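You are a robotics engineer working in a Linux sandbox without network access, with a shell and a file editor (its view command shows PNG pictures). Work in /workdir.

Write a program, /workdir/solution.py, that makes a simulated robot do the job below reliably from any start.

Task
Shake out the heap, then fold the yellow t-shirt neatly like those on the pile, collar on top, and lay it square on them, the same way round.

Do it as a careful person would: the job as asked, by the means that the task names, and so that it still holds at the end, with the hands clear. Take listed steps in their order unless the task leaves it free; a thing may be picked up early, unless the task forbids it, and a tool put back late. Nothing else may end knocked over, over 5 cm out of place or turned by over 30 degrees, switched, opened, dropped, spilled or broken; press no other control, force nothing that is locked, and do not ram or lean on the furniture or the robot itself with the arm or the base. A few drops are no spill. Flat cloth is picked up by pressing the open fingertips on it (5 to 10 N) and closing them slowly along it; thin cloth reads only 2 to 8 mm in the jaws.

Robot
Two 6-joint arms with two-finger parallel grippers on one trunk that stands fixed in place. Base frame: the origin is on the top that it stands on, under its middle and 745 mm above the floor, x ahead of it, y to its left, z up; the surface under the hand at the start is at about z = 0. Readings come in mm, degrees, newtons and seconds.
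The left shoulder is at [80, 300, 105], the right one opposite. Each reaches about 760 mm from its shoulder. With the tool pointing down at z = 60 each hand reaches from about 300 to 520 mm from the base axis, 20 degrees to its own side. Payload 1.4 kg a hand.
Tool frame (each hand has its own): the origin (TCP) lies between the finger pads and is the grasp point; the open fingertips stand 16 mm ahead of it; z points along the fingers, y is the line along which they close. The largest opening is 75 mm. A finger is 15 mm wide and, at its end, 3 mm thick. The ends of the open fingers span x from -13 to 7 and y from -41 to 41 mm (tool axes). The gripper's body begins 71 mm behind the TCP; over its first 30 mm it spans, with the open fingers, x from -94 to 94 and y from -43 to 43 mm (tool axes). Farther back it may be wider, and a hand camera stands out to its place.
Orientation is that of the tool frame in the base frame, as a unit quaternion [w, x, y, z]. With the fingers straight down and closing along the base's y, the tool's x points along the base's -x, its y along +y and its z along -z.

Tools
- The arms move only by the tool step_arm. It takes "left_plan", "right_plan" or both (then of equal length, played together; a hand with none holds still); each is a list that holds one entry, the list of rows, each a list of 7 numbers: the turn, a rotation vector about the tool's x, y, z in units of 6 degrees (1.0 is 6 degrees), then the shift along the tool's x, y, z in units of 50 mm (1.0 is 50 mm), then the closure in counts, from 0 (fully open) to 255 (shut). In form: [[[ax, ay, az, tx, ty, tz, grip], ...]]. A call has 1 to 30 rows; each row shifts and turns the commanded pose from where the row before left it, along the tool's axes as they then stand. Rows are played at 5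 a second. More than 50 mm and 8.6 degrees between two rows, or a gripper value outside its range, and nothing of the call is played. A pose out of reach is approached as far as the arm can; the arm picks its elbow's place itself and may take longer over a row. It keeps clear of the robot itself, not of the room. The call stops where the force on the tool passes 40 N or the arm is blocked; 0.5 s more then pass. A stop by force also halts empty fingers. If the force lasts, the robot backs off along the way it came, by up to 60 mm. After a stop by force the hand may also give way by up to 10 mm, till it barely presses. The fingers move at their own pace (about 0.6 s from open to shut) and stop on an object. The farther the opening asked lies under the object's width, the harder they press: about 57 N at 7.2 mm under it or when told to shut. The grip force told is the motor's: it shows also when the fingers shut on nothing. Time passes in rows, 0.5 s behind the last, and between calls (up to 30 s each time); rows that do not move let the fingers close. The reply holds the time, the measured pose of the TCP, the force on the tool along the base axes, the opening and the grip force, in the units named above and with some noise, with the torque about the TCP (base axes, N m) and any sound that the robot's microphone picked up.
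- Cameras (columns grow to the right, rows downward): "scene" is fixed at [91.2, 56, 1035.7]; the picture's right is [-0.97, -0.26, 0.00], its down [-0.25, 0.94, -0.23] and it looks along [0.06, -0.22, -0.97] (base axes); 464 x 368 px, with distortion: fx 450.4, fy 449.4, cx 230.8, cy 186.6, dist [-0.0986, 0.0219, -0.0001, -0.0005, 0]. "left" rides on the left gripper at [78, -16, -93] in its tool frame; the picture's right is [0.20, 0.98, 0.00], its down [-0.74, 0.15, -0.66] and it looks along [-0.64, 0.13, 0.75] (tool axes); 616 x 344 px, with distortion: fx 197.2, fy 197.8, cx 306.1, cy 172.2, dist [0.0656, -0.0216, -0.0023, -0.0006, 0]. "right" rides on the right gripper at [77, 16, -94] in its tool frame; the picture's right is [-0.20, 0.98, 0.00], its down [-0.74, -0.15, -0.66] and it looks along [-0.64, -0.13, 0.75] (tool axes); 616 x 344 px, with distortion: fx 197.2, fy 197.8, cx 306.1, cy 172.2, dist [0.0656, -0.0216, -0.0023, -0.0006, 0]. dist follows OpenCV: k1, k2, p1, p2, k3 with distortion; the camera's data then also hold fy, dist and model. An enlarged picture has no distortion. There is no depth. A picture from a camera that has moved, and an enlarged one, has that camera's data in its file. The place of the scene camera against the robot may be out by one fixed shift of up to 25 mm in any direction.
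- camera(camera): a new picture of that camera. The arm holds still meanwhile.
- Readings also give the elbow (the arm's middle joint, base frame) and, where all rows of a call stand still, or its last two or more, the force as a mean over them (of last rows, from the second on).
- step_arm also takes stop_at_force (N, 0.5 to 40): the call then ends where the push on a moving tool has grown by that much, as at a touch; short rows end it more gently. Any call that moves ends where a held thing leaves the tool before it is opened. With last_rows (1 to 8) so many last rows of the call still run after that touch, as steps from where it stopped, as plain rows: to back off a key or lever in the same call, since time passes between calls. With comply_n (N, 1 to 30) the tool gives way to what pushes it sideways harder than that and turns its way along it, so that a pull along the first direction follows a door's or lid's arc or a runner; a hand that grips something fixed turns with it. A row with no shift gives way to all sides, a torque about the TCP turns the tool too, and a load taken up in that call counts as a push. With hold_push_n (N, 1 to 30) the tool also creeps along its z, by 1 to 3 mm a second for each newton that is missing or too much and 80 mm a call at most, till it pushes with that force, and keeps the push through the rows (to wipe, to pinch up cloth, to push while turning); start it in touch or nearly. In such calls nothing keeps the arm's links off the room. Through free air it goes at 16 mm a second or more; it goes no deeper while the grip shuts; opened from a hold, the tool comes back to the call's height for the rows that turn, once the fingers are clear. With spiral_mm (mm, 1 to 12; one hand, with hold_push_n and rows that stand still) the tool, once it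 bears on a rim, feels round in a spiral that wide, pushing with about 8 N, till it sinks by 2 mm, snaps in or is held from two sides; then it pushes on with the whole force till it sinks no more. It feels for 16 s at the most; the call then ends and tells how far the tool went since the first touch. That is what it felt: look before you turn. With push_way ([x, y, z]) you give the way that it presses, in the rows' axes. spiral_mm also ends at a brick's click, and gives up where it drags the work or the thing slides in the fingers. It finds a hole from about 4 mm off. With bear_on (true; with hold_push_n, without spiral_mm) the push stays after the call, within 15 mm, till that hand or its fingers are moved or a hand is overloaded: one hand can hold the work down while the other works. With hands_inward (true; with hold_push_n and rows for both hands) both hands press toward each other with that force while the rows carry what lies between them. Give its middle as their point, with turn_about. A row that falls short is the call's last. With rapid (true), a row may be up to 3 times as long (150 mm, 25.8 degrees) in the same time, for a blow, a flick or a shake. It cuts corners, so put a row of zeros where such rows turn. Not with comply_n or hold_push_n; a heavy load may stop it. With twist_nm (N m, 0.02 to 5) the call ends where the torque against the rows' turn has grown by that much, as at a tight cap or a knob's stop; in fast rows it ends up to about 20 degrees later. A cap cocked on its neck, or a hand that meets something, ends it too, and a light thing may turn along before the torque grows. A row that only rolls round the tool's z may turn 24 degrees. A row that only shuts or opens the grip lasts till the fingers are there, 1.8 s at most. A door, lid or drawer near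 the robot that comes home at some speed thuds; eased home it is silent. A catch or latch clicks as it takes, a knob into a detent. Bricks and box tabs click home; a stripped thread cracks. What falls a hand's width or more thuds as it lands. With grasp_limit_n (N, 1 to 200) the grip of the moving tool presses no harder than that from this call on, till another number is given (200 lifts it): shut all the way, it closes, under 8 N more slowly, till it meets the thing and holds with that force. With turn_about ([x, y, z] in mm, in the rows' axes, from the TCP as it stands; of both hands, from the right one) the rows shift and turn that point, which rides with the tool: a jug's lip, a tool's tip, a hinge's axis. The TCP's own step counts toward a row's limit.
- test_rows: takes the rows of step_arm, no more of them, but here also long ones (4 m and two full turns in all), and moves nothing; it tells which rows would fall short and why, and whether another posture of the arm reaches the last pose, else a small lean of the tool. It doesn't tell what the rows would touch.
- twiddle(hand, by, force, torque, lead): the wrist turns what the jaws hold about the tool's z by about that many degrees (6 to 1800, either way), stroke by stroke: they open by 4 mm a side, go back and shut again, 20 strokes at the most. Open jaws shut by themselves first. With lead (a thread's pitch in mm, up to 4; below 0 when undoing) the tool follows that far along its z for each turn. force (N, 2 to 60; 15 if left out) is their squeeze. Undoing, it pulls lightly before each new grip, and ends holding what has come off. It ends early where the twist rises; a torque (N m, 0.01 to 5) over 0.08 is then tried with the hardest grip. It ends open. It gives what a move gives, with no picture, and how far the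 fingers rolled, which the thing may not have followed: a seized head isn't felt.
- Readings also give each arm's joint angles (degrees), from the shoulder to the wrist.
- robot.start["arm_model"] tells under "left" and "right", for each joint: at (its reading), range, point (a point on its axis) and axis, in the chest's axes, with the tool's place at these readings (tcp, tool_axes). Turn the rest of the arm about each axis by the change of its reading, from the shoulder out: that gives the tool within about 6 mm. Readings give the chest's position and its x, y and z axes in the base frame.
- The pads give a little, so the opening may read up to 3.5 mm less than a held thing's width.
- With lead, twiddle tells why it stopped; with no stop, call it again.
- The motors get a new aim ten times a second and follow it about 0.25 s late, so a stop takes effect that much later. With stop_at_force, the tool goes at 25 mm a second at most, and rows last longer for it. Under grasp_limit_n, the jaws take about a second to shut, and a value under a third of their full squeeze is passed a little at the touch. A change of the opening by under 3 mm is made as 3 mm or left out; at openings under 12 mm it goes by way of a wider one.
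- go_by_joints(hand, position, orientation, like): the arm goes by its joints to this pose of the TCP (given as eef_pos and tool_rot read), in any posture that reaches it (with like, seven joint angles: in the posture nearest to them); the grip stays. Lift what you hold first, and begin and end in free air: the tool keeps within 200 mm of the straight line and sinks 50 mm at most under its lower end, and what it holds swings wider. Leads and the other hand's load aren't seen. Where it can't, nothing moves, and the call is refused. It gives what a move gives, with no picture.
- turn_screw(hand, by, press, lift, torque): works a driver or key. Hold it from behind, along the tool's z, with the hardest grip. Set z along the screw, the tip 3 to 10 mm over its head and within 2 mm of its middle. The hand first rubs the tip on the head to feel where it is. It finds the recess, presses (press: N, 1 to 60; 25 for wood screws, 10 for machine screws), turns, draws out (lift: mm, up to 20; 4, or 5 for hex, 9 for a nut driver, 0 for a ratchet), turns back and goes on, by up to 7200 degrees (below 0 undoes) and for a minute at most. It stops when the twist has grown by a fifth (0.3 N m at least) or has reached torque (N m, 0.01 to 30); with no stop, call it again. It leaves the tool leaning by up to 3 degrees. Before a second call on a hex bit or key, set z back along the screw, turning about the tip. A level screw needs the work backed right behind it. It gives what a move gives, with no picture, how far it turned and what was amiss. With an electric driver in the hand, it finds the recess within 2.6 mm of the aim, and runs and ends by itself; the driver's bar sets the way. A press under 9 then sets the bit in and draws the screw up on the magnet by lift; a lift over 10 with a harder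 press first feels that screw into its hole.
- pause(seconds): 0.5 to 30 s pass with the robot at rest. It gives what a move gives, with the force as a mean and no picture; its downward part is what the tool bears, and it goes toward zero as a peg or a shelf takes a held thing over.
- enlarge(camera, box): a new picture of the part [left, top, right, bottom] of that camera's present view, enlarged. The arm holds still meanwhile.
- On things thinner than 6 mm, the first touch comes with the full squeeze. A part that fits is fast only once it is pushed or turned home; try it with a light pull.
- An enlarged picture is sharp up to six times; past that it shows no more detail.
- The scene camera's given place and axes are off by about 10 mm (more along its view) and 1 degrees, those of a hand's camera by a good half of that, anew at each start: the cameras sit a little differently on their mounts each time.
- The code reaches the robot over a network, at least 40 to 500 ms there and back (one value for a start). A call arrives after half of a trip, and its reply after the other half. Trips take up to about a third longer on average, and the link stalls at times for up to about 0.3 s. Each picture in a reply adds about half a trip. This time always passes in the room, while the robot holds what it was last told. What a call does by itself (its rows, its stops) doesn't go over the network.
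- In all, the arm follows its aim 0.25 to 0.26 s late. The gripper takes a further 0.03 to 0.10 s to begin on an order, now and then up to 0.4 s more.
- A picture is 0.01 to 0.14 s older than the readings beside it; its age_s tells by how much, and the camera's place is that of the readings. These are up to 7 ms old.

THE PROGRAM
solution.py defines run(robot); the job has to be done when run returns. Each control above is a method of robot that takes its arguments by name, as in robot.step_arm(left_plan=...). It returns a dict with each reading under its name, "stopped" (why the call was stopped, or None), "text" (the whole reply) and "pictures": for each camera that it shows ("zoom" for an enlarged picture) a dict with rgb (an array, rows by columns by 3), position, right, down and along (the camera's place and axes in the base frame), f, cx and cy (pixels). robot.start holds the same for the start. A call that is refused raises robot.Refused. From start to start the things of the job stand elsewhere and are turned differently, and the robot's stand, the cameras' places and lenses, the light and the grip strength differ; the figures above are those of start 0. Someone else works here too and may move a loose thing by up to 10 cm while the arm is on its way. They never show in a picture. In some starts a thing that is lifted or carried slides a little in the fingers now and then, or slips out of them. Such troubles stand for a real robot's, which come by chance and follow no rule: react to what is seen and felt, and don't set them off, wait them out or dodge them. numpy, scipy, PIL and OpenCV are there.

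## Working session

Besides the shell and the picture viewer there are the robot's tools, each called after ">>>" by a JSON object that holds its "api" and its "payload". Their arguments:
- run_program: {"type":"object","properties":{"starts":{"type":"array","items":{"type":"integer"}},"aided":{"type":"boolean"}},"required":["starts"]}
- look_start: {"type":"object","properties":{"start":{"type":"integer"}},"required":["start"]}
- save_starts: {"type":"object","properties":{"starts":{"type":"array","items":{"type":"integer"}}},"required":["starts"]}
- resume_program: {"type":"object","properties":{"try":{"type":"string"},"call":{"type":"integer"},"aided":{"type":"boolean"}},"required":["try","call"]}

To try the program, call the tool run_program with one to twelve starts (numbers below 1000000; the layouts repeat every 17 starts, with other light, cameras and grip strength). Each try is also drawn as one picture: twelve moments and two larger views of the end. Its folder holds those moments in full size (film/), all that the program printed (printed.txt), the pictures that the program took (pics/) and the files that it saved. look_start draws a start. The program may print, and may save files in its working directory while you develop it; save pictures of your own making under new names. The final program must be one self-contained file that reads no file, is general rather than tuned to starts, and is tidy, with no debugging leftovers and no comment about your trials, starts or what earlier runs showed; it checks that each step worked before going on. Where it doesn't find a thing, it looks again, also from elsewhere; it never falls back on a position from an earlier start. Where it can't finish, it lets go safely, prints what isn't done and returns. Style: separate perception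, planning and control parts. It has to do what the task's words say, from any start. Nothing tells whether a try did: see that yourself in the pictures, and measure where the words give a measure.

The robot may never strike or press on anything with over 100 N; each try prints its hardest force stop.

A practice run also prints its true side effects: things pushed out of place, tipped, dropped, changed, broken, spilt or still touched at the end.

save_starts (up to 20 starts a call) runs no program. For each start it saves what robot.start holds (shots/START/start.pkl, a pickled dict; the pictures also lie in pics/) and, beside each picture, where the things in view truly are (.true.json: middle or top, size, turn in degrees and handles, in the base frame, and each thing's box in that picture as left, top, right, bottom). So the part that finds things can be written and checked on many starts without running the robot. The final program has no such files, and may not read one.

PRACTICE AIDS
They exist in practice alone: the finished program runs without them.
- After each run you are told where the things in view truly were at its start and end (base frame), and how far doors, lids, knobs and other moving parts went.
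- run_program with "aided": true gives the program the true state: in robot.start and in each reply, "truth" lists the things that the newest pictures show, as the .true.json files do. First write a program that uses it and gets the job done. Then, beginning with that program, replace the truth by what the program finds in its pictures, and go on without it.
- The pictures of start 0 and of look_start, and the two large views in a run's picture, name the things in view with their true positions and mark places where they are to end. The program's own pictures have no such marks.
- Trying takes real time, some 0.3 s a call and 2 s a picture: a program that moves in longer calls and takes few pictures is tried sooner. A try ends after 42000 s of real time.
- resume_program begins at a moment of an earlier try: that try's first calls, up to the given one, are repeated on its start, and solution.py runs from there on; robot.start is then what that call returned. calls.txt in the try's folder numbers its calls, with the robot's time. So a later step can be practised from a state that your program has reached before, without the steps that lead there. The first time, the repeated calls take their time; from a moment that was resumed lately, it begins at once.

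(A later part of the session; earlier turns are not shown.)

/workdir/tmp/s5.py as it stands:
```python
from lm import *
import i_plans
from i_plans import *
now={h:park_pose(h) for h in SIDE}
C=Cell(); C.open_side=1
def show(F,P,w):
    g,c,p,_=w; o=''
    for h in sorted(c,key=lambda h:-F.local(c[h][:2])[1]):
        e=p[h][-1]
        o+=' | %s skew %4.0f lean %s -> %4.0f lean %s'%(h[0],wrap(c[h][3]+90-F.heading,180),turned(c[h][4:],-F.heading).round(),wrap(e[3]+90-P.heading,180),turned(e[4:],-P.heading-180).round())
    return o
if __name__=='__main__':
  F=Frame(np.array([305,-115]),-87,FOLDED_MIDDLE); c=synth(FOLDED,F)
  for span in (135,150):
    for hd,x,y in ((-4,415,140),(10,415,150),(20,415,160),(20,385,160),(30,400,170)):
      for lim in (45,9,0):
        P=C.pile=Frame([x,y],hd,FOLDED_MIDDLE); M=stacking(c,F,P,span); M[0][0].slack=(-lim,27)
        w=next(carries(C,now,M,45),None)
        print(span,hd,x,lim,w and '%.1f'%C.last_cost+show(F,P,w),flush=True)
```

```bash
cd /workdir; cat src/h_moves.py; cat src/g_shirt.py
```

```text
from f_station import *
# =============================================================================
# Control: handling the cloth and the pile
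# =============================================================================

PILE_PRESS, TABLE_PRESS, STUCK = 25.0, 5.0, 14.0


def stiffness(hand, point):
    """How many newtons the fingertips press for each mm that they are aimed below the table."""
    return np.interp(np.linalg.norm(point[:2] - foot(hand)), [170, 260, 350, 450, 560], [4.5, 2.8, 2.4, 1.8, 1.0])


class Handler:
    """Pinches cloth, and hangs, lays and carries it; slides the pile."""

    def __init__(self, station):
        self.station, self.arms, self.cell = station, station.arms, station.cell
        self.alarmed = False

    def press(self, poses, force, opening=None):
        """Sets the fingertips down at these poses, pressing with about that force."""
        arms, stiff = self.arms, {hand: stiffness(hand, p) for hand, p in poses.items()}
        paths = {hand: np.vstack([arms.now[hand], (arms.now[hand] + p) / 2, p + np.c_[[14, 5, 2 - force / stiff[hand]]] * UP])
                 for hand, p in poses.items()}
        for _ in range(4):
            with contextlib.suppress(Bumped):
                arms.play(paths, opening)
            amiss = {hand: force - arms.force(hand)[2] for hand in poses}
            paths = {hand: arms.now[hand] - np.c_[[0, min(0.8 * lack / stiff[hand], 6)]] * UP
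                     for hand, lack in amiss.items() if not -5 < lack < 3.5}
            if not paths:
                return

    def hover(self, poses, opening, height=135.0):
        """Brings the hands over these poses."""
        for paths in approach(self.cell, self.arms.now, poses, height):
            self.arms.play(paths, opening)

    def lag(self, hand, grip):
        """How far the fingertips trail their aim in the direction of the grip's sweep, as a shift that would make up for it."""
        aim = self.arms.now[hand]
        inward = -grip.sense(aim[3]) * direction(aim[3] + 90)
        return (tips_of(aim) - tips_of(self.arms.measured(hand)))[:2] @ inward, np.r_[inward, np.zeros(4)]

    def shut(self, grips, paths, opening):
        """Shuts the fingers along the paths; where the sweeping one sticks to the table, it is eased until it slides."""
        arms, scoops = self.arms, [hand for hand in paths if grips[hand].sweep]
        paths = {hand: path - path[0] + arms.now[hand] for hand, path in paths.items()}
        before = {hand: self.lag(hand, grips[hand])[0] for hand in scoops}
        arms.play({hand: path[:3] for hand, path in paths.items()}, {hand: opening[hand] * CLOSING[1:3, 0] for hand in paths})
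        for _ in range(3):
            easing = {}
            for hand in scoops:
                lag, inward = self.lag(hand, grips[hand])
                short = lag - before[hand] - (arms.now[hand] - paths[hand][2]) @ inward
                self.station.robot.note('mid', hand, round(before[hand], 1), round(lag, 1), 'short', round(short, 1), arms.force(hand), arms.gap(hand))  # DEV
                if short > STUCK:
                    rise = 0.35 * max(arms.force(hand)[2], 6) / stiffness(hand, arms.now[hand])
                    easing[hand] = arms.now[hand] + np.c_[[0, 0.7, 1]] * rise * UP + np.c_[[0, 0, 0.4]] * short * inward
            if not easing:
                break
            arms.play(easing)
        fade = np.linspace(1, [0, 0, 0.5, 0, 0, 0], len(CLOSING) - 2)
        arms.play({hand: path[2:] + fade * (arms.now[hand] - path[2]) for hand, path in paths.items()},
                  {hand: opening[hand] * CLOSING[3:, 0] for hand in paths})

    def pinch(self, grips, closed):
        """Closes the fingers along the table; a hand that gets too few layers tries once more, farther in."""
        arms, hands = self.arms, list(grips)
        paths = {hand: grip.closing(closed[hand]) for hand, grip in grips.items()}
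        opening = {hand: grip.width(closed[hand]) for hand, grip in grips.items()}
        middle = np.mean([grip.point for grip in grips.values()], 0)
        for force in (11.0, 13.0):
            landing = {hand: paths[hand][0] for hand in hands}
            if force > 11:
                arms.grip({hand: max(arms.gap(hand), 12.0) for hand in hands})
                self.station.rise(hands, 25.0)
                self.hover(landing, opening, 0.0)
            self.press(landing, force)
            with contextlib.suppress(Bumped):
                self.shut(grips, {hand: paths[hand] for hand in hands}, opening)
            for hand in hands:
                grip, lag = grips[hand], self.lag(hand, grips[hand])[0]
                self.station.robot.note('pinched', hand, type(grip).__name__, round(grip.opening), 'lag', round(lag, 1), 'gap', arms.gap(hand), tips_of(arms.measured(hand)) - np.r_[grip.point, 0])  # DEV
                inward = 4 * unit(middle - grip.point) - 5 * grip.outward
                more_dip = np.clip((12 - lag) / 4, -2.5, 2.5) * (grip.dip > 0)
                paths[hand] = grip.closing(closed[hand] + np.r_[inward, np.zeros(4)], more_dip)
                opening[hand] += 12.0
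            hands = [hand for hand in hands if not arms.holds(hand) or arms.gap(hand) < grips[hand].gap]
            if not hands:
                return
        if any(not arms.holds(hand) or arms.gap(hand) < 0.6 * grips[hand].gap for hand in hands):
            with contextlib.suppress(Slipped):
                self.station.rise(grips, 14.0)
            self.let_go({hand: grip.outward for hand, grip in grips.items()}, gently=True)
            raise Missed("the fingers did not catch the cloth")

    def take(self, ways, cloth):
        """Makes the pinch of the first of these ways that the hands can get to, and gives that way."""
        for way in ways:
            grips, closed = way[:2]
            try:
                self.hover({hand: grip.closing(closed[hand])[0] for hand, grip in grips.items()},
                           {hand: grip.width(closed[hand]) for hand, grip in grips.items()})
            except NoWay:
                continue
            self.alarmed = not self.alarmed and cloth.has_left(self.station.scene())
            if self.alarmed:
                raise Missed("the shirt has been moved")
            self.station.robot.note('take', closed, {h: p[-1] for h, p in way[2].items()})  # DEV
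            self.pinch(grips, closed)
            self.station.robot.probe('pinched', closed)  # DEV
            return way
        raise NoWay("the hands cannot get to the cloth")

    def let_go(self, ways, gently=False):
        """Opens the fingers so that only the one on the given side moves, strokes the cloth down that way, and lifts them.

        Done `gently`, the stroke is shorter and climbs, so that it does not push what lies underneath.
        """
        arms = self.arms
        slipped = [arms.gap(hand) for hand in ways]  # DEV
        self.station.robot.probe('held', ways, True)  # DEV
        for opening in (38 if gently else 48, 34, 20, 8):
            keys = {hand: leaving(arms.now[hand], way, opening, 10.0 * gently) for hand, way in ways.items()}
            opened = {hand: np.linspace(arms.now[hand], poses[0], 4) for hand, poses in keys.items()}
            paths = self.cell.rows({**arms.now, **{hand: poses[0] for hand, poses in keys.items()}},
                                   {hand: poses[1:] for hand, poses in keys.items()}, (), 22.0, 20.0)
            if paths and self.cell.worst_strain(arms.now, opened) < 1.3:
                break
        arms.play(opened, {hand: max(opening, 30) * np.array([0.4, 0.75, 1.0]) + arms.gap(hand) for hand in ways})
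        self.station.robot.note('opened', opening, slipped)  # DEV
        self.station.robot.probe('opened', ways)  # DEV
        if paths:
            arms.play(paths)
        else:
            self.station.rise(ways)

    def put_down(self):
        """Lowers what the hands may still hold, and lets go of it."""
        arms = self.arms
        hands = list(filter(arms.holds, SIDE))
        if not hands:
            return
        if max(arms.now[hand][2] for hand in hands) > 150:
            with contextlib.suppress(NoWay):
                self.station.park([hand for hand in SIDE if hand not in hands])
            with contextlib.suppress(NoWay, Slipped):
                arms.play(draping(self.cell, arms.now, hands))
        with contextlib.suppress(Slipped):
            self.station.rise(hands, min(PILE_TOP + 50 - min(arms.now[hand][2] for hand in hands), -1.0))
        arms.grip({hand: 40.0 for hand in hands})
        self.station.rise(hands)

    def carry(self, options, cloth, pace=45.0, gently=False):
        """Makes the first set of simultaneous moves that can be made; if the cloth slips, it is taken back to where it lay."""
        grips, _, paths, courses = self.take((way for moves in options for way in carries(self.cell, self.arms.now, moves, pace)), cloth)
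        better = {hand: corrected(path, grips[hand], courses[hand], tips_of(self.arms.measured(hand))[:2]) for hand, path in paths.items()}
        for share in (1.0, 0.5):
            blend = {hand: path + share * (better[hand] - path) for hand, path in paths.items()}
            if self.cell.worst_strain(self.arms.now, blend) < 1.5:
                paths = blend
                self.station.robot.note('corrected', share, {h: (better[h] - p)[-1, :2] for h, p in paths.items()})  # DEV
                break
        try:
            self.arms.play(paths)
        except (Slipped, Bumped) as trouble:
            with contextlib.suppress(Slipped, Bumped):
                self.arms.play(self.arms.way_back)
            self.let_go({hand: grip.outward for hand, grip in grips.items()}, gently=True)
            raise Missed(trouble)
        self.let_go({hand: unit(course[-1, :2] - course[-2, :2]) for hand, course in courses.items()}, gently)

    def stretch(self, hang, widest):
        """Draws the raised hands apart until the cloth is taut."""
        hang.span = widest
        with contextlib.suppress(NoWay):
            self.arms.move(sequence(hang.aloft(*hang.top)), pace=10, stop_at_force=7)
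        left, right = (tips_of(self.arms.measured(hand)) for hand in SIDE)
        hang.span = np.linalg.norm(left - right) - 12

    def shake_out(self, pairs, cloth, lay):
        """Holds the cloth up by the first pair of grips that can be made, shakes it and lays it out."""
        ways = (way for grips in pairs for way in lifts(self.cell, self.arms.now, grips, lay.widest))
        _, _, paths, hang = self.take(ways, cloth)
        try:
            self.arms.play(paths)
            if lay.widest:
                self.stretch(hang, lay.widest)
            self.station.robot.note('span', hang.span)  # DEV
            self.arms.play(hang.laying(self.arms.now, lay))
        except Setback as trouble:
            self.put_down()
            raise Slipped(trouble)
        self.let_go({hand: direction(lay.stroke * side) for hand, side in SIDE.items()})

    def drag(self, hand, path):
        """Presses the open fingers on the pile and takes it along the path, making up for the arm's give; tells where it got to."""
        arms = self.arms
        self.hover({hand: path[0]}, {hand: OPEN}, 190.0)
        with contextlib.suppress(Bumped):
            arms.play({hand: np.linspace(arms.now[hand], path[0], 4)})
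            arms.play({hand: np.vstack([np.tile(path[0], (7, 1)), path])}, hold_push_n=PILE_PRESS)
            for _ in range(2):
                lag = path[-1, :2] - arms.measured(hand)[:2]
                if np.linalg.norm(lag) > 10:
                    self.push_by(hand, lag)
            self.push_by(hand, arms.measured(hand)[:2] - arms.now[hand][:2])
        reached = tips_of(arms.measured(hand))[:2]
        self.station.rise([hand], 65.0)
        arms.settle(hand)
        return reached

    def push_by(self, hand, shift):
        shares = np.linspace(0, 1, 2 + int(np.linalg.norm(shift) / 15))[:, None]
        self.arms.play({hand: self.arms.now[hand] + shares * np.r_[shift, np.zeros(4)]}, hold_push_n=PILE_PRESS)

    def push(self, hand, path, way):
        """Slides the shut fingertips along the table, pressing harder when they ride up, and takes them back before they rise."""
        arms = self.arms
        self.hover({hand: path[0] + 70 * UP}, {hand: 0.0}, 190.0)
        self.press({hand: path[0]}, TABLE_PRESS + 2)
        self.station.robot.note('down', tips_of(arms.measured(hand)), arms.force(hand))  # DEV
        level = min(tips_of(arms.measured(hand))[2], 2.0)
        with contextlib.suppress(Bumped):
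            for first in range(0, len(path) - 1, 5):
                part, risen = path[first:first + 6], np.clip(tips_of(arms.measured(hand))[2] - level - 1, 0, 4)
                self.station.robot.note('part', tips_of(arms.measured(hand)), arms.force(hand))  # DEV
                sinking = np.minimum(np.arange(len(part)), 1)[:, None] * risen * UP
                arms.play({hand: part - part[0] + arms.now[hand] - sinking}, hold_push_n=float(TABLE_PRESS + risen))
        self.station.robot.note('pushed', tips_of(arms.measured(hand)), tips_of(path[-1]), arms.measured(hand)[3:], path[-1, 3:], arms.force(hand))  # DEV
        self.station.robot.probe('pushed', [hand])  # DEV
        arms.play({hand: arms.now[hand] + np.c_[[0, 15, 35, 45]] * np.r_[-way, 0.4, 0, 0, 0]})
        self.station.rise([hand], 100.0)
        arms.settle(hand)
from b_sight import *
# =============================================================================
# Perception: the shirt's shape
# =============================================================================
# Points of a shirt are (u, v): u runs from the hem to the collar, v across from the middle.

LENGTH, HALF_WIDTH = 437.0, 159.0
HALF_OUTLINE = np.array([(0, HALF_WIDTH), (257, HALF_WIDTH), (255, 201), (333, 243), (392, 139), (426, 61), (LENGTH, 50),
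                         (426, 28), (423, 0)])
FLOWER, CUFF, EDGE_HEIGHT = np.array([290.0, 0.0]), np.array([300.0, 240.0]), 3.0
SIDE_FOLD, HEM_FOLD, CROSS_FOLD, PILE_TOP = 85.0, 72.0, 210.0, 50.0
FOLDED_MIDDLE, FOLDED_SIZE = np.array([(CROSS_FOLD + LENGTH) / 2, 0.0]), np.array([LENGTH - CROSS_FOLD, 188.0])


class Frame:
    """A place and a heading on the table."""

    def __init__(self, point, heading, local=(0.0, 0.0)):
        self.origin, self.heading = point - turned(local, heading), float(heading)

    def place(self, points):
        return self.origin + turned(points, self.heading)

    def local(self, points):
        return turned(np.asarray(points) - self.origin, -self.heading)

    def way(self, local):
        return unit(turned(local, self.heading))


def fold_line(u):
    """The v of a side's fold: inside the pile's edge, and more so at the hem, since the cloth spreads when it is turned over."""
    return np.interp(u, [0, 280], [HEM_FOLD, SIDE_FOLD])


def pattern(sides=(), start=0.0, end=LENGTH, line=fold_line):
    """Points round a shirt whose `sides` (1, -1) are folded in, and of which u = `start` to `end` is left."""
    mask = np.zeros((500, 460), np.uint8)
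    cv2.fillPoly(mask, [(np.vstack([HALF_OUTLINE, HALF_OUTLINE[::-1] * [1, -1]]) + [10, 250]).astype(np.int32)], 1)
    mask[:, :int(start) + 10] = mask[:, int(end) + 11:] = 0
    for side in sides:
        mask[(np.arange(500)[:, None] - 250) * side > line(np.arange(460) - 10)] = 0
    return cv2.findContours(mask, cv2.RETR_EXTERNAL, cv2.CHAIN_APPROX_NONE)[0][0][::8, 0] - [10.0, 250.0]


STRIP, FOLDED = pattern((1, -1)), pattern((1, -1), CROSS_FOLD)
PILED = FOLDED_MIDDLE + 0.96 * (pattern((1, -1), CROSS_FOLD, line=lambda u: FOLDED_SIZE[1] / 2 + 0 * u) - FOLDED_MIDDLE)
SKIRT = pattern()[pattern()[:, 0] < 220]


def match(patch, points, guess, shift=80, turn=25, pivot=None):
    """The frame near `guess` that lays a pattern's points on the outline, and the share of them that lie on it."""
    middle = points.mean(0) if pivot is None else pivot
    steps = np.arange(-shift, shift + 1, 10.0)
    places = guess.place(middle) + np.stack(np.meshgrid(steps, steps), -1).reshape(-1, 2)
    trials = []
    for heading in guess.heading + np.arange(-turn, turn + 1, 5.0):
        laid = places[:, None] + turned(points - middle, heading)
        score = np.where(lookup(patch.seen, laid), np.exp(-(lookup(patch.inside, laid) / 12)**2), 0.5).mean(1)
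        trials.append((score.max(), *places[score.argmax()], heading))

    def misses(values):
        cells = Frame(values[:2], values[2], middle).place(shown) - MAP_ORIGIN
        return ndimage.map_coordinates(patch.inside, cells.T, float, order=1, mode="nearest")

    values = np.array(max(trials)[1:])
    shown = points[lookup(patch.seen, Frame(values[:2], values[2], middle).place(points))]
    if len(shown) < len(points) / 4:
        return guess, 0.0
    values = least_squares(misses, values, loss="cauchy", f_scale=6.0, x_scale=[3.0, 3.0, 1.0]).x
    return Frame(values[:2], wrap(values[2]), middle), float((abs(misses(values)) < 10).mean())


def has_seam(cloth, frame):
    """Whether a darker line runs along the edge that the frame takes for the hem."""
    edge = np.array([cloth.edge(frame.place([0, v]), frame.way([-1, 0]), 3.0, 25.0) for v in range(-130, 131, 10)])
    points = edge[:, None, None] + turned(np.stack(np.meshgrid(range(2, 32), range(-4, 5, 2)), -1), frame.heading)
    green = cv2.GaussianBlur(cloth.rgb[..., 1].astype(np.float32), (0, 0), 0.8)
    shade = ndimage.map_coordinates(green, np.moveaxis(points - MAP_ORIGIN, -1, 0), order=1).mean(1)
    dips = np.minimum(shade[:, :-8], shade[:, 8:]) / np.maximum(shade[:, 4:-4], 1) - 1
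    return np.median(ndimage.maximum_filter1d(dips, 3, axis=1), 0).max() > 0.04


def find_skirt(cloth, guess):
    """The frame of a shirt whose hem and lower flanks lie flat, or None."""
    found = [match(cloth, SKIRT, guess, 40, 10)]
    found += [match(cloth, SKIRT, Frame(cloth.centre, heading, SKIRT.mean(0)), 180, 45) for heading in range(0, 360, 90)]
    found = [(frame, fit) for frame, fit in found if fit > 0.7 and lookup(cloth.inside, frame.place(SKIRT.mean(0))) > 40]
    return max(found, key=lambda one: one[1] + 0.35 * has_seam(cloth, one[0]))[0] if found else None


def without_fold(side):
    """The part of the outline that stays where it is when that side is folded in."""
    points = pattern([side])
    return points[points[:, 1] * side < fold_line(points[:, 0]) - 8]


def without_corner(points, side):
    return points[(points[:, 0] > 180) | (points[:, 1] * side < 0)]


def lies_spread(cloth, frame, side):
    """Whether the hem's corner and the sleeve on that side lie spread out, as far as they are seen."""
    points = frame.place(np.array([(22, HALF_WIDTH - 27), (80, HALF_WIDTH - 21), (305, 190)]) * [1, side])
    return ((lookup(cloth.inside, points) > 0) | ~lookup(cloth.seen, points)).all()


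def flat_edge(cloth, frame):
    """Points on the outline of the shirt's lower part, which lies flat, and the outward directions there."""
    outline = ndimage.gaussian_filter1d(cloth.outline, 2, axis=0, mode="wrap")
    (u, v), chosen = frame.local(outline).T, ndimage.minimum_filter1d(lookup(cloth.seen, outline), 20, mode="wrap")
    hem, flank = (abs(u) < 15) & (abs(v) < HALF_WIDTH - 15), (abs(abs(v) - HALF_WIDTH) < 12) & (u > 15) & (u < 160)
    chosen = np.flatnonzero(chosen & (hem | flank))[::6]
    outward = turned(np.where(hem[:, None], [-1, 0], np.sign(v)[:, None] * [0, 1]), frame.heading)
    return at_height(outline[chosen], EDGE_HEIGHT), at_height(outward[chosen], 0.0)


def patch_in(view, colour, z):
    """The area and the middle of the patch of that colour, taken to lie at height z."""
    try:
        top = Cloth([TableMap([view], z)], colour)
    except Setback:
        return 0.0, None
    return top.area, top.centre


def folded_frame(top, guess=None):
    """The frame of a folded shirt that lies face up, by its outline and its print or a guess, and how well it fits."""
    if top.flower is not None:
        return match(top, PILED, Frame(top.flower, 0.0, FLOWER), 10, 180, FLOWER)
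    if guess is None:
        raise Setback("the print of the folded shirt does not show")
    return match(top, PILED, Frame(top.centre, guess.heading, FOLDED_MIDDLE), 20, 30)


def margins(top, pile):
    """By how much a shirt reaches beyond the pile's fold, first flank, collar and second flank; slivers do not count."""
    core = pile.local(np.argwhere(top.inside >= min(10, top.inside.max())) + MAP_ORIGIN)
    low, high = np.percentile(core, [0.3, 99.7], axis=0) - FOLDED_MIDDLE
    return np.r_[-low, high] + 10 - np.tile(FOLDED_SIZE / 2, 2)
```

```bash
cd /workdir; cat src/c_reach.py
```

```text
from g_shirt import *
# =============================================================================
# Planning: the arms' reach and paths
# =============================================================================
# A pose is (x, y, z, spin, lean_x, lean_y): the tool points down, is spun about the
# vertical, and is then leant so that the fingers point towards (lean_x, lean_y).

UPPER_ARM, FOREARM, FOREARM_OFFSET, WRIST_LINK = 264.0, 245.0, 60.0, 74.0
TOOL_LENGTH, TOOL_OFFSET, FINGERTIP, OPEN, EMPTY_GAP = 166.3, 44.0, 16.0, 75.0, 0.4
SHOULDER_HEIGHT, SHOULDER_OFFSET = 105.0, 20.0
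JOINT_LIMITS = np.array([[-140.0, -60.0, 0.0, -85.5, -78.0, -115.0], [140.0, 115.0, 170.0, 85.5, 78.0, 115.0]])
UP = np.array([0.0, 0.0, 1.0, 0.0, 0.0, 0.0])
LEAN_STEP = 6.0
LEANS = np.stack(np.meshgrid(*[np.arange(-120.0, 121.0, LEAN_STEP)] * 2, indexing="ij"), -1)


def foot(hand):
    return np.array([60.0, 300.0 * SIDE[hand]])


def pose(xy, z, spin, tilt=0.0):
    """A pose whose fingers close along a level line, tilted about that line."""
    return np.array([xy[0], xy[1], z, spin, *(tilt * direction(spin))])


def tool_axes(poses):
    poses = np.asarray(poses, float)
    flat = poses.reshape(-1, 6)
    spin = np.radians(flat[:, 3])
    down = np.zeros((len(flat), 3, 3))
    down[:, 0, 0], down[:, 1, 0] = -np.cos(spin), -np.sin(spin)
    down[:, 0, 1], down[:, 1, 1] = -np.sin(spin), np.cos(spin)
    down[:, 2, 2] = -1.0
    lean = Rotation.from_rotvec(np.c_[flat[:, 5], -flat[:, 4], np.zeros(len(flat))], degrees=True)
    return (lean.as_matrix() @ down).reshape(poses.shape[:-1] + (3, 3))


def on_tips(poses):
    """The poses moved back so that the fingertips, not the TCP, are at their points."""
    poses = np.array(poses, float)
    axes = tool_axes(poses)
    poses[..., :3] -= FINGERTIP * axes[..., 2]
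    poses[..., 2] += 5.5 * abs(axes[..., 2, 0])
    return poses


def tips_of(poses):
    return poses[..., :3] + FINGERTIP * tool_axes(poses)[..., 2]


def stroked(poses, shift, cant):
    """The poses with their fingertips shifted along the line of closing, and canted farther that way."""
    line, poses = direction(poses[..., 3] + 90).T, poses.copy()
    poses[..., :2] += (shift - FINGERTIP * np.radians(cant)) * line
    poses[..., 4:] += cant * line
    return poses


def obliquity(skew):
    """How much longer a stroke has to be that is turned by that angle."""
    return 1 / np.maximum(abs(np.cos(np.radians(skew))), 0.75)


def pose_from_axes(position, axes, near_spin):
    lean = unit(axes[:2, 2]) * np.degrees(np.arccos(np.clip(-axes[2, 2], -1, 1)))
    down = Rotation.from_rotvec([-lean[1], lean[0], 0.0], degrees=True).as_matrix() @ axes
    return np.array([*position, near_spin + wrap(bearing(-down[:2, 0]) - near_spin), *lean])


def dot(a, b):
    return np.einsum("...i,...i", a, b)


def arm_plane(swing):
    """The level directions along and across the arm, and a function for the directions in its plane."""
    out = np.stack([np.cos(swing), np.sin(swing), np.zeros_like(swing)], -1)
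    across = np.stack([-out[..., 1], out[..., 0], out[..., 2]], -1)
    return out, across, lambda angle: np.sin(angle)[..., None] * out + np.cos(angle)[..., None] * UP[:3]


def joint_angles(hand, tcp, axes):
    """Inverse kinematics: the six joint angles in radians, and the room left to full stretch and to the arm's axis."""
    x, y, z = axes[..., 0], axes[..., 1], axes[..., 2]
    rel = tcp - TOOL_OFFSET * x - TOOL_LENGTH * z - [*foot(hand), SHOULDER_HEIGHT]
    swing = np.arctan2(rel[..., 1], rel[..., 0])
    out, across, ray = arm_plane(swing)
    pitch = np.arctan2(-z[..., 2], dot(z, out))
    radius = np.hypot(rel[..., 0], rel[..., 1])
    r, h = radius - SHOULDER_OFFSET - WRIST_LINK * np.cos(pitch), rel[..., 2] + WRIST_LINK * np.sin(pitch)
    span, fore = np.hypot(r, h), np.hypot(FOREARM, FOREARM_OFFSET)
    bend = np.arccos(np.clip((span**2 - UPPER_ARM**2 - fore**2) / (2 * UPPER_ARM * fore), -1, 1))
    shoulder = np.arctan2(r, h) - np.arctan2(fore * np.sin(bend), UPPER_ARM + fore * np.cos(bend))
    elbow = bend + np.arctan2(FOREARM_OFFSET, FOREARM)
    back = ray(pitch)
    angles = [swing, shoulder, elbow, pitch - shoulder - elbow + np.pi / 2, np.arcsin(np.clip(dot(z, across), -1, 1)),
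              np.arctan2(dot(y, back), -dot(x, back))]
    return np.stack(angles, -1), np.minimum((UPPER_ARM + fore - 5 - span) / 2, (radius - 70) / 4)


def linkage(hand, angles):
    """Forward kinematics: the TCP, the tool's axes, and the centres of balls that cover the arm."""
    swing, shoulder, elbow, nod, yaw, roll = np.moveaxis(angles, -1, 0)
    out, across, ray = arm_plane(swing)
    base = np.array([*foot(hand), SHOULDER_HEIGHT])
    joint = base + SHOULDER_OFFSET * out + UPPER_ARM * ray(shoulder)
    along, ahead, back = ray(shoulder + elbow), ray(shoulder + elbow + nod), ray(shoulder + elbow + nod - np.pi / 2)
    bar = joint + FOREARM_OFFSET * ray(shoulder + elbow - np.pi / 2)
    wrist = bar + FOREARM * along + WRIST_LINK * ahead
    yaw, roll = yaw[..., None], roll[..., None]
    z, aside = np.cos(yaw) * ahead + np.sin(yaw) * across, np.cos(yaw) * across - np.sin(yaw) * ahead
    x, y = np.sin(roll) * aside - np.cos(roll) * back, np.cos(roll) * aside + np.sin(roll) * back
    tcp = wrist + TOOL_OFFSET * x + TOOL_LENGTH * z
    balls = [joint, bar + 54 * along, bar + 140 * along, bar + FOREARM * along, wrist + 65 * back, wrist,
             tcp - TOOL_OFFSET * x - 100 * z, tcp + 78 * x - 16 * SIDE[hand] * y - 93 * z, tcp - 20 * x - 45 * z,
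             (base + joint) / 2]
    return tcp, np.stack([x, y, z], -1), np.stack(balls, -2)


def offset_tool(hand, tcp, axes, offsets):
    """Where the tool is when each joint is turned on by its offset."""
    angles = joint_angles(hand, tcp, axes)[0]
    moved, turned_axes, _ = linkage(hand, angles + offsets)
    return tcp + moved - linkage(hand, angles)[0], turned_axes


BALL_RADII = np.array([57.0, 50.0, 42.0, 48.0, 44.0, 40.0, 58.0, 30.0, 38.0, 48.0])
ARM_GAP = 22.0
HAND_BALLS, HAND_RADII, CAMERA_BALL = slice(6, 9), np.array([60.0, 30.0, 55.0]), 7


def resample(path, ticks):
    return np.stack([np.interp(ticks, np.arange(len(path)), column) for column in path.T], 1)


class Cell:
    """The space that the arms keep to: off the wall ahead, the mast, and the wall and shelf at the sides."""
    FRONT, BACK, FLANK = 630.0, -170.0, 425.0
    EAVES, HEADROOM = 188.0, np.array([400.0, 377.0, 370.0, 364.0, 356.0, 356.0, 340.0, 372.0, 360.0, 400.0])

    def __init__(self):
        self.open_side, self.pile = 0.0, None
        self.offsets = {hand: np.zeros(6) for hand in SIDE}

    def clearance(self, hand, balls):
        x, y, z = balls[..., 0], balls[..., 1], balls[..., 2]
        aside = np.where(y * self.open_side > 0, 0.0, abs(y)) + BALL_RADII
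        room = np.minimum.reduce([
            self.FRONT - x - BALL_RADII, x - BALL_RADII - self.BACK, self.FLANK - aside,
            np.maximum(self.EAVES - aside, self.HEADROOM - z), np.hypot(x, y) - BALL_RADII - 35.0, z - BALL_RADII + 8.0])
        if self.pile:
            beside = np.maximum(abs(self.pile.local(balls[..., :2]) - FOLDED_MIDDLE) - FOLDED_SIZE / 2, 0)
            room = np.minimum(room, np.hypot(np.linalg.norm(beside, axis=-1), np.maximum(z - PILE_TOP, 0)) - BALL_RADII + 4.0)
        grip = balls[..., HAND_BALLS, :]
        x, y, z = grip[..., 0], grip[..., 1], grip[..., 2]
        base = np.array([*foot(hand), 105.0])
        upper = balls[..., :1, :] - base
        share = np.clip(((grip - base) * upper).sum(-1) / (upper**2).sum(-1), 0, 1)
        beyond_plate = np.maximum(abs(np.stack([x, abs(y), z], -1) - [60.0, 300.0, 0.0]) - [36.0, 100.0, 20.0], 0)
        own = np.minimum.reduce([
            np.linalg.norm(grip - base - share[..., None] * upper, axis=-1) - 72.0,
            np.hypot(np.hypot(x - 60.0, abs(y) - 300.0), np.maximum(z - 105.0, 0)) - 76.0,
            np.linalg.norm(beyond_plate, axis=-1) - 38.0,
            np.hypot(np.maximum(np.hypot(x, y) - 55.0, 0), np.maximum(z - 30.0, 0)) - 35.0]) - HAND_RADII
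        return np.minimum(room.min(-1), own.min(-1))

    def strain(self, hand, poses, other=None):
        """0 where a pose is comfortable, 1 at the edge of what is allowed, and more beyond it."""
        angles, room = joint_angles(hand, poses[..., :3], tool_axes(poses))
        motors = np.degrees(angles - self.offsets[hand])
        room = np.minimum(room, np.minimum(motors - JOINT_LIMITS[0], JOINT_LIMITS[1] - motors).min(-1))
        balls = linkage(hand, angles)[2]
        gap = self.clearance(hand, balls)
        if other is not None:
            centres, radii = other
            square = ((balls**2).sum(-1)[..., None] + (centres**2).sum(-1)[..., None, :]
                      - 2 * balls @ np.swapaxes(centres, -1, -2))
            between = np.sqrt(np.maximum(square, 0)) - BALL_RADII[:, None] - radii
            gap = np.minimum(gap, between.min((-1, -2)) - ARM_GAP)
        return np.maximum(np.maximum(1 - room / 5.0, 1 - gap / 10.0), 0.0)

    @staticmethod
    def obstacle(hand, poses):
        return linkage(hand, joint_angles(hand, poses[..., :3], tool_axes(poses))[0])[2], BALL_RADII

    def choices(self, hand, tip, spin, slack=(0, 0), cants=(0.0,), lean=(0.0, 0.0), stroke=(0.0, 0.0)):
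        """Poses with the fingertips at a point that can also make a stroke along the line of closing.

        Gives pairs of poses, before and after that, and their costs, cheapest first. A cant raises one of the fingers.
        """
        heading = bearing(tip[:2] - foot(hand))
        spins, tilt, cant = np.reshape(np.meshgrid(spin + np.arange(min(slack), max(slack) + 1, 9), range(-52, 45, 8), cants), (3, -1))
        leans = tilt * direction(spins) + cant * direction(spins + 90)
        poses = on_tips(np.c_[np.tile(tip, (len(spins), 1)), spins, leans.T])
        pairs = np.stack([poses, stroked(poses, stroke[0] * obliquity(spins - spin)[:, None], stroke[1]) - 4 * UP], 1)
        strain = self.strain(hand, pairs).max(1)
        cost = (4 * strain**2 + 1.5 * np.minimum(self.strain(hand, pairs[:, 1] + 70 * UP), 1) + ((spins - spin) / 27)**2
                + ((poses[:, 4:] - lean)**2).sum(1) / 40**2 + ((spins - heading) / 110)**2)
        order = [k for k in np.argsort(cost) if strain[k] < 0.85 and abs(spins[k] - heading) < 160]
        return pairs[order], cost[order]

    def gaps(self, lefts, rights):
        """The gap between the arms for each pose of the left hand with each pose of the right one."""
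        others = self.obstacle("right", rights)[0].reshape(-1, 3)
        return np.array([(cdist(balls, others).reshape(len(balls), len(rights), -1) - BALL_RADII[:, None, None] - BALL_RADII)
                         .min((0, 2)) for balls in self.obstacle("left", lefts)[0]])

    def matches(self, choices, now):
        """Ways to pick one pose for each hand with the arms clear of each other, as (cost, poses), cheapest first."""
        both = {hand: choices.get(hand, (np.tile(now[hand], (1, 2, 1)), np.zeros(1))) for hand in SIDE}
        (lefts, left_cost), (rights, right_cost) = both.values()
        if not len(lefts) or not len(rights):
            return []
        gap = np.minimum(*(self.gaps(lefts[:, k], rights[:, k]) for k in (0, 1)))
        cost = np.where(gap > ARM_GAP + 3, left_cost[:, None] + right_cost + np.maximum(2.5 - gap / 20, 0), np.inf)
        best = zip(*np.unravel_index(np.argsort(cost, axis=None)[:40], cost.shape))
        return [(cost[i, j], {hand: both[hand][0][k, 0] for hand, k in zip(SIDE, (i, j)) if hand in choices})
                for i, j in best if np.isfinite(cost[i, j])]

    def lean_path(self, hand, path, firm, other):
        """Leans the tool along a path as little as is needed; `firm` marks poses to be kept as they are."""
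        if self.strain(hand, path, other).max() < 0.7:
            return path
        shape = LEANS.shape[:2]
        effort = (LEANS**2).sum(-1) / 900.0
        steps = [(i, j) for i in (-1, 0, 1) for j in (-1, 0, 1)]
        pinned = np.flatnonzero(firm)
        total, trace = np.zeros(shape), []
        for k, p in enumerate(path):
            trial = np.broadcast_to(p, shape + (6,)).copy()
            trial[..., 4:] += LEANS
            usable = abs(LEANS).max(-1) <= LEAN_STEP * abs(pinned - k).min()
            usable &= (np.linalg.norm(trial[..., 4:], axis=-1) < 112) & (trial[..., 4:] @ unit(p[:2] - foot(hand)) > -45)
            usable |= effort == 0
            strain = self.strain(hand, trial[usable], (other[0][k], other[1]))
            cost = np.full(shape, 1e9)
            cost[usable] = effort[usable] + 10 * strain**2 + 300 * np.maximum(strain - 0.8, 0)
            padded = np.pad(total, 1, constant_values=1e12)
            options = np.stack([padded[1 + i:1 + i + shape[0], 1 + j:1 + j + shape[1]] + 1.0 * (i * i + j * j)
                                for i, j in steps])
            trace.append(options.argmin(0))
            total = cost + options.min(0)
        node, leans = np.unravel_index(total.argmin(), shape), []
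        for came in trace[::-1]:
            leans.append(LEANS[node])
            node = tuple(np.add(node, steps[came[node]]))
        rough, smooth = path.copy(), path.copy()
        rough[:, 4:] += leans[::-1]
        smooth[:, 4:] += ndimage.gaussian_filter1d(np.array(leans[::-1]), 1.2, axis=0, mode="nearest")
        fine = (self.strain(hand, smooth, other) < np.maximum(self.strain(hand, rough, other), 0.8)) & ~firm
        return np.where(fine[:, None], smooth, rough)

    def worst_strain(self, now, paths):
        """The highest strain on the paths, not counting a strain that they start with and ease."""
        worst = 0.0
        for hand, path in paths.items():
            strain = self.strain(hand, path, self.obstacle(OTHER[hand], paths.get(OTHER[hand], now[OTHER[hand]])))
            eased = np.flatnonzero(strain <= 0.9)
            worst = max(worst, strain[eased[0] if len(eased) else -1:].max(), 2 * (strain.max() - max(strain[0], 0.5)))
        return worst

    def plan(self, now, keys, firm_keys=(), step=16.0):
        """Fine paths through each moving hand's key poses, where the keys lie on them, and their worst strain."""
        keys = {hand: np.vstack([now[hand], *way]) for hand, way in keys.items()}
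        counts = np.ceil(np.maximum(spacing(keys, step, step / 2), 1e-3))
        marks = np.r_[0, np.cumsum(counts)].astype(int)
        ticks = np.arange(marks[-1] + 1)
        firm = np.isin(ticks, [0, *marks[1:][list(firm_keys)]])
        paths = {hand: np.tile(now[hand], (len(ticks), 1)) for hand in SIDE}
        for hand, way in keys.items():
            paths[hand] = resample(way, np.interp(ticks, marks, np.arange(len(marks))))
        order = sorted(keys, key=lambda hand: SIDE[hand] * self.open_side)
        for hand in order:
            other = paths[OTHER[hand]]
            first_of_two = len(order) == 2 and hand == order[0]
            obstacle = (other[:, None, :3], np.array([55.0])) if first_of_two else self.obstacle(OTHER[hand], other)
            paths[hand] = self.lean_path(hand, paths[hand], firm, obstacle)
        if len(order) == 2 and self.worst_strain(now, paths) > 1.0:
            for hand in order:
                paths[hand] = self.lean_path(hand, paths[hand], firm, self.obstacle(OTHER[hand], paths[OTHER[hand]]))
        paths = {hand: paths[hand] for hand in keys}
        return paths, marks, self.worst_strain(now, paths)

    def caution(self, now, paths):
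        """For each step of the paths, 0 where the arms are far apart, rising to 1 where they pass closely."""
        left, right = (self.obstacle(hand, paths.get(hand, now[hand][None]))[0] for hand in SIDE)
        gap = (np.linalg.norm(left[:, :, None] - right[:, None], axis=-1) - BALL_RADII[:, None] - BALL_RADII).min((1, 2))
        return np.interp(np.minimum(gap[1:], gap[:-1]), [ARM_GAP + 10, ARM_GAP + 45], [1, 0])

    def rows(self, now, keys, firm_keys, pace, turn_pace):
        """Clear paths with one pose a row, or None. `pace` is in mm a row: one value, or one for each key."""
        for step in (16.0, 7.0):
            paths, marks, strain = self.plan(now, keys, firm_keys, step)
            if strain <= 1.0:
                break
        else:
            return None
        least = self.caution(now, paths) * spacing(paths, 32.0, 10.0)
        for slowing in (1.0, 0.6, 0.35):
            ticks = [0.0]
            for first, last, speed in zip(marks, marks[1:], np.broadcast_to(pace, len(marks) - 1)):
                part = {hand: path[first:last + 1] for hand, path in paths.items()}
                length = np.r_[0, np.cumsum(np.maximum(spacing(part, speed, turn_pace), least[first:last]) + 1e-9)] / slowing
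                ticks += list(first + np.interp(np.linspace(0, length[-1], max(int(length[-1] + 0.95), 1) + 1)[1:],
                                                length, np.arange(len(length))))
            coarse = {hand: resample(path, ticks) for hand, path in paths.items()}
            between = {hand: resample(path, np.arange(0, len(path) - 0.9, 0.25)) for hand, path in coarse.items()}
            if self.worst_strain(now, between) <= 1.1:
                return coarse
        return paths

    def hop(self, now, targets, height, detour):
        """Paths up, across and down; a detour bends them towards the table's middle, or if below 0 round the arm's foot."""
        keys = {}
        for hand, target in targets.items():
            first, last = (p + max(height - p[2], 0.0) * UP for p in (now[hand], target))
            middle = (first + last) / 2
            via = [420.0, 130.0 * SIDE[hand]] if detour > 0 else foot(hand) + 330 * unit(middle[:2] - foot(hand))
            middle[:2] += abs(detour) * (via - middle[:2])
            keys[hand] = [first, middle, last, target]
        fresh = [k for k in range(4) if k == 3 or (detour or k != 1) and any(
            abs(way[k] - (way[3] if k else now[hand])).max() > 1 for hand, way in keys.items())]
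        return self.rows(now, {hand: [way[k] for k in fresh] for hand, way in keys.items()}, [-1], 85.0, 20.0)

    def route(self, now, targets, height):
        """Legs that bring empty hands to their targets, together or one after the other, or None."""
        for share, detour in ((1.0, 0.0), (0.7, 0.0), (1.0, 1.0), (0.7, 0.7), (1.0, -1.0), (0.0, 0.0), (0.0, 0.7)):
            paths = self.hop(now, targets, share * height, detour)
            if paths is not None:
                return [paths]
        for hand in targets if len(targets) == 2 else ():
            first = self.route(now, {hand: targets[hand]}, height)
            second = first and self.route({**now, hand: targets[hand]}, {OTHER[hand]: targets[OTHER[hand]]}, height)
            if second:
                return first + second
        return None


def spacing(paths, pace, turn_pace):
    """How many rows each step of these simultaneous paths takes."""
    steps = np.array([np.diff(path, axis=0) for path in paths.values()])
    return np.maximum(np.linalg.norm(steps[..., :3], axis=-1) / pace,
                      np.linalg.norm(steps[..., 3:], axis=-1) / turn_pace).max(0)
```

```bash
cd /workdir/tmp; cat dry.sh; cat u5.py; cat u4.py; cat lm.py; ls *.py | tr '\n' ' '
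```

```text
cd /workdir; a=("$@"); n=$(( (${#a[@]}+1)/2 )); (python tmp/fake.py ${a[@]:0:n} > tmp/o1.txt 2>&1 & python tmp/fake.py ${a[@]:n} > tmp/o2.txt 2>&1; wait); cat tmp/o1.txt tmp/o2.txt | cut -c1-330
for s in "$@"; do grep -v "lies folded\|^ *$" tmp/f_start$s/out.txt | sed "s/^/$s /" | cut -c1-200; done
from s5 import *
C.pile=None
def best(F,span,slack=9):
    G=[end_grip(F,F.place([CROSS_FOLD,v]),PACKET,slack) for v in (-span/2,span/2)]
    for g in G: g.slack=(-slack,slack)
    f=[m[0] for m in pinches(C,now,dict(left=G[0],right=G[1])) if m]
    if not f: return '     -      '
    c,p=min(f,key=lambda m:m[0]); return '%4.1f %3.0f %3.0f'%(c,*[turned(p[h][4:],-F.heading)[1] for h in SIDE])
for hd in (-88,-100,-112):
  for y in (-10,-50,-90):
    for x in (290,310,330):
        F=Frame([x,y],hd,[CROSS_FOLD,0]); print(hd,y,x,' | '.join(best(F,s,k) for s,k in ((135,9),(120,9),(120,0),(110,9),(110,0))),flush=True)
# u4.py RUN starts : the commanded rows of the last T1 carry, relative to the line between the hands
from u1 import *
for s in sys.argv[2].split(','):
    run=sys.argv[1]
    if '/' in s: run,s=s.split('/')
    d=f'/workdir/runs/{run}_start{s}'; R,at=tools(d); T=[t for t in takes(d) if t[1] and ' Scoop 48' in t[1][0][2]][-1]; n=T[1][-1][0]
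    ns=[k for k in range(n+1,n+12) if R[k][1]=='step_arm' and 'left_plan' in R[k][2] and 'right_plan' in R[k][2] and R[k][2]['left_plan'][0][-1][6]==255]
    P={h:[at(n,h)[:2]] for h in SIDE}
    for k in ns:
        for h in SIDE:
            for w in np.array(R[k][2][h+'_plan'][0]):
                p,a=P[h][-1]; P[h].append((p+a@w[3:6]*50,a@Rotation.from_rotvec(w[:3]*6,degrees=True).as_matrix()))
    print('==',run,s,len(P['left']),'rows; end',[(at(ns[-1],h)[0]-P[h][-1][0]).round() for h in SIDE],[at(ns[-1],h)[2] for h in SIDE])
    if len(sys.argv)>3: step=int(sys.argv[3])
    else: step=3
    for i in list(range(0,len(P['left'])-1,step))+[-1]:
        tips={h:P[h][i][0]+16*P[h][i][1][:,2] for h in SIDE}; e=tips['left']-tips['right']; span=np.linalg.norm(e); e/=span; nrm=np.cross(e,[0,0,1]); o=''
        for h in SIDE:
            a=P[h][i][1]; y=a[:,1]*np.sign(a[:,1]@nrm+1e-9); 
            o+=' | %s twist %4.0f cant %4.0f tilt %4.0f'%(h[0],np.degrees(np.arcsin(y@e)),np.degrees(np.arcsin(a[:,2]@nrm)),np.degrees(np.arcsin(a[:,2]@e)))
        print('%3d'%i,((tips['left']+tips['right'])/2).round(),'hd %4.0f span %3.0f'%(bearing(nrm[:2]),span),o)
import sys,glob,time; sys.path.insert(0,'/workdir/src')
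from g_shirt import *
from dev import stream
class T(TableMap):
    z=4.0
    def __init__(s): pass
def load(f):
    t=T(); t.rgb=np.zeros(MAP_SHAPE+(3,),np.uint8); t.rgb[120:,420:1380]=cv2.imread(f)[::-1,::-1,::-1]; t.seen=ndimage.binary_closing(t.rgb.max(-1)>0,iterations=2); return t
def each(pat,names=None):
    for d in sorted(glob.glob('/workdir/runs/'+pat),key=lambda r:(r.split('_')[0],int(r.split('start')[-1].split('_')[0]))):
        try: M=stream(d+'/maps.pkl')
        except FileNotFoundError: continue
        for f,marks,lines,truth in M:
            if names and f[8:-4] not in names: continue
            y=[t for t in truth or [] if 'yellow' in t['name']]
            yield d.split('/')[-1]+' '+f[4:-4],load(d+'/'+f),y[0] if y else None
class Sheet:
    def __init__(s,sc=.5,box=(60,640,-380,380)): s.ims=[]; s.sc=sc; s.box=box
    def add(s,rgb,text='',pts=(),pts2=(),box=None):
        x0,x1,y0,y1=[int(v) for v in (box if box is not None else s.box)]; P=400
        im=np.pad(rgb,((P,P),(P,P),(0,0)))[x0+140+P:x1+140+P,y0+900+P:y1+900+P][::-1,::-1,::-1]
        im=cv2.resize(np.ascontiguousarray(im),None,fx=s.sc,fy=s.sc,interpolation=cv2.INTER_AREA if s.sc<1 else cv2.INTER_CUBIC)
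        for q,c,r in ((pts,(0,0,255),1),(pts2,(255,0,0),3)):
            for p in q: cv2.circle(im,(int((y1-p[1]-.5)*s.sc),int((x1-p[0]-.5)*s.sc)),r,c,-1)
        for k,t in enumerate(text.split('\n')): cv2.putText(im,t,(3,14+14*k),0,.45,(0,0,200),1)
        s.ims.append(im)
    def save(s,cols=4,name='a'):
        h=max(i.shape[0] for i in s.ims); w=max(i.shape[1] for i in s.ims); ims=[np.pad(i,((0,h-i.shape[0]),(0,w-i.shape[1]),(0,0))) for i in s.ims]
        while len(ims)%cols: ims.append(ims[0]*0)
        cv2.imwrite(f'/workdir/tmp/{name}.png',np.vstack([np.hstack(ims[i:i+cols]) for i in range(0,len(ims),cols)]))
import json,pickle
def picture(f):
    p={k:(np.array(v) if isinstance(v,list) else v) for k,v in json.load(open(f[:-4]+'.json')).items()}; p['rgb']=cv2.imread(f)[...,::-1]; return p
def side_of(s): return 1 if s%17 in (3,4,6,7,9,10,14,16) else -1
def synth(points,F,flower=False):
    t=T(); t.rgb=np.full(MAP_SHAPE+(3,),150,np.uint8); t.seen=np.ones(MAP_SHAPE,bool)
    cv2.fillPoly(t.rgb,[(F.place(points)-MAP_ORIGIN)[:,::-1].round().astype(np.int32)],(240,200,50))
    if flower: cv2.circle(t.rgb,tuple(int(v) for v in (F.place(FLOWER)-MAP_ORIGIN)[::-1]),35,(90,110,230),-1)
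    return Cloth([t])
np.set_printoptions(precision=1,suppress=True,linewidth=200)
def explain(C,now,paths,every=2):
    from c_reach import joint_angles,tool_axes,linkage,BALL_RADII,JOINT_LIMITS
    n=len(next(iter(paths.values())))
    for k in range(0,n,every):
        o=''; B={}; bad=False
        for h in SIDE:
            p=paths[h][k] if h in paths else now[h]; a,room=joint_angles(h,p[:3],tool_axes(p)); B[h]=linkage(h,a)[2]; d=np.degrees(a); m=np.minimum(d-JOINT_LIMITS[0],JOINT_LIMITS[1]-d)
            cl=C.clearance(h,B[h]); bad|=min(m.min(),room,cl)<0
            o+=f" {p.round().astype(int).tolist()} j{m.argmin()+1}:{m.min():.0f} rm{room:.0f} cl{cl:.0f} |"
        G=np.linalg.norm(B['left'][:,None]-B['right'],axis=-1)-BALL_RADII[:,None]-BALL_RADII
        if bad or G.min()<23 or k==0 or k>=n-every: print(k,o,round(G.min()),[int(v) for v in np.unravel_index(G.argmin(),G.shape)])
build.py built.py c1.py c10.py c11.py c12.py c13.py c14.py c15.py c16.py c17.py c18.py c2.py c3.py c4.py c5.py c6.py c7.py c8.py c9.py d1.py d2.py d3.py d4.py d5.py d6.py d7.py d8.py d9.py dev_err.py devbuild.py drybuilt.py e1.py e10.py e11.py e12.py e13.py e14.py e15.py e16.py e17.py e18.py e19.py e2.py e20.py e21.py e22.py e23.py e24.py e29.py e29b.py e29c.py e29d.py e3.py e31.py e32.py e33.py e34.py e35.py e36.py e37.py e38.py e39.py e4.py e40.py e41.py e42.py e43.py e44.py e45.py e46.py e47.py e5.py e6.py e7.py e8.py e9.py ed.py f1.py f2.py f3.py fake.py fin.py g.py g1.py g2.py g3.py gaps.py geo.py h2.py h3.py h4.py h5.py h6.py h7.py h8.py h9.py hm.py i1.py j1.py j2.py j3.py j4.py j5.py k.py k1.py k2.py k3.py k4.py k5.py k6.py k7.py k8.py k9.py last.py lm.py m.py m1.py maps.py mont.py n1.py n2.py n3.py n4.py n5.py n6.py n7.py p1.py p10.py p2.py p3.py p4.py p5.py p6.py p7.py p8.py p9.py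 pin.py pr.py q1.py q2.py q3.py r1.py r2.py r3.py r4.py r5.py r6.py r7.py r8.py r9.py s1.py s2.py s3.py s4.py s5.py s6.py s7.py s8.py sol013.py sol019.py sol020.py sol021.py sol022.py sol025.py sol026.py sol_dev.py sol_ret.py tc.py u1.py u2.py u3.py u4.py u5.py why.py x.py 
```

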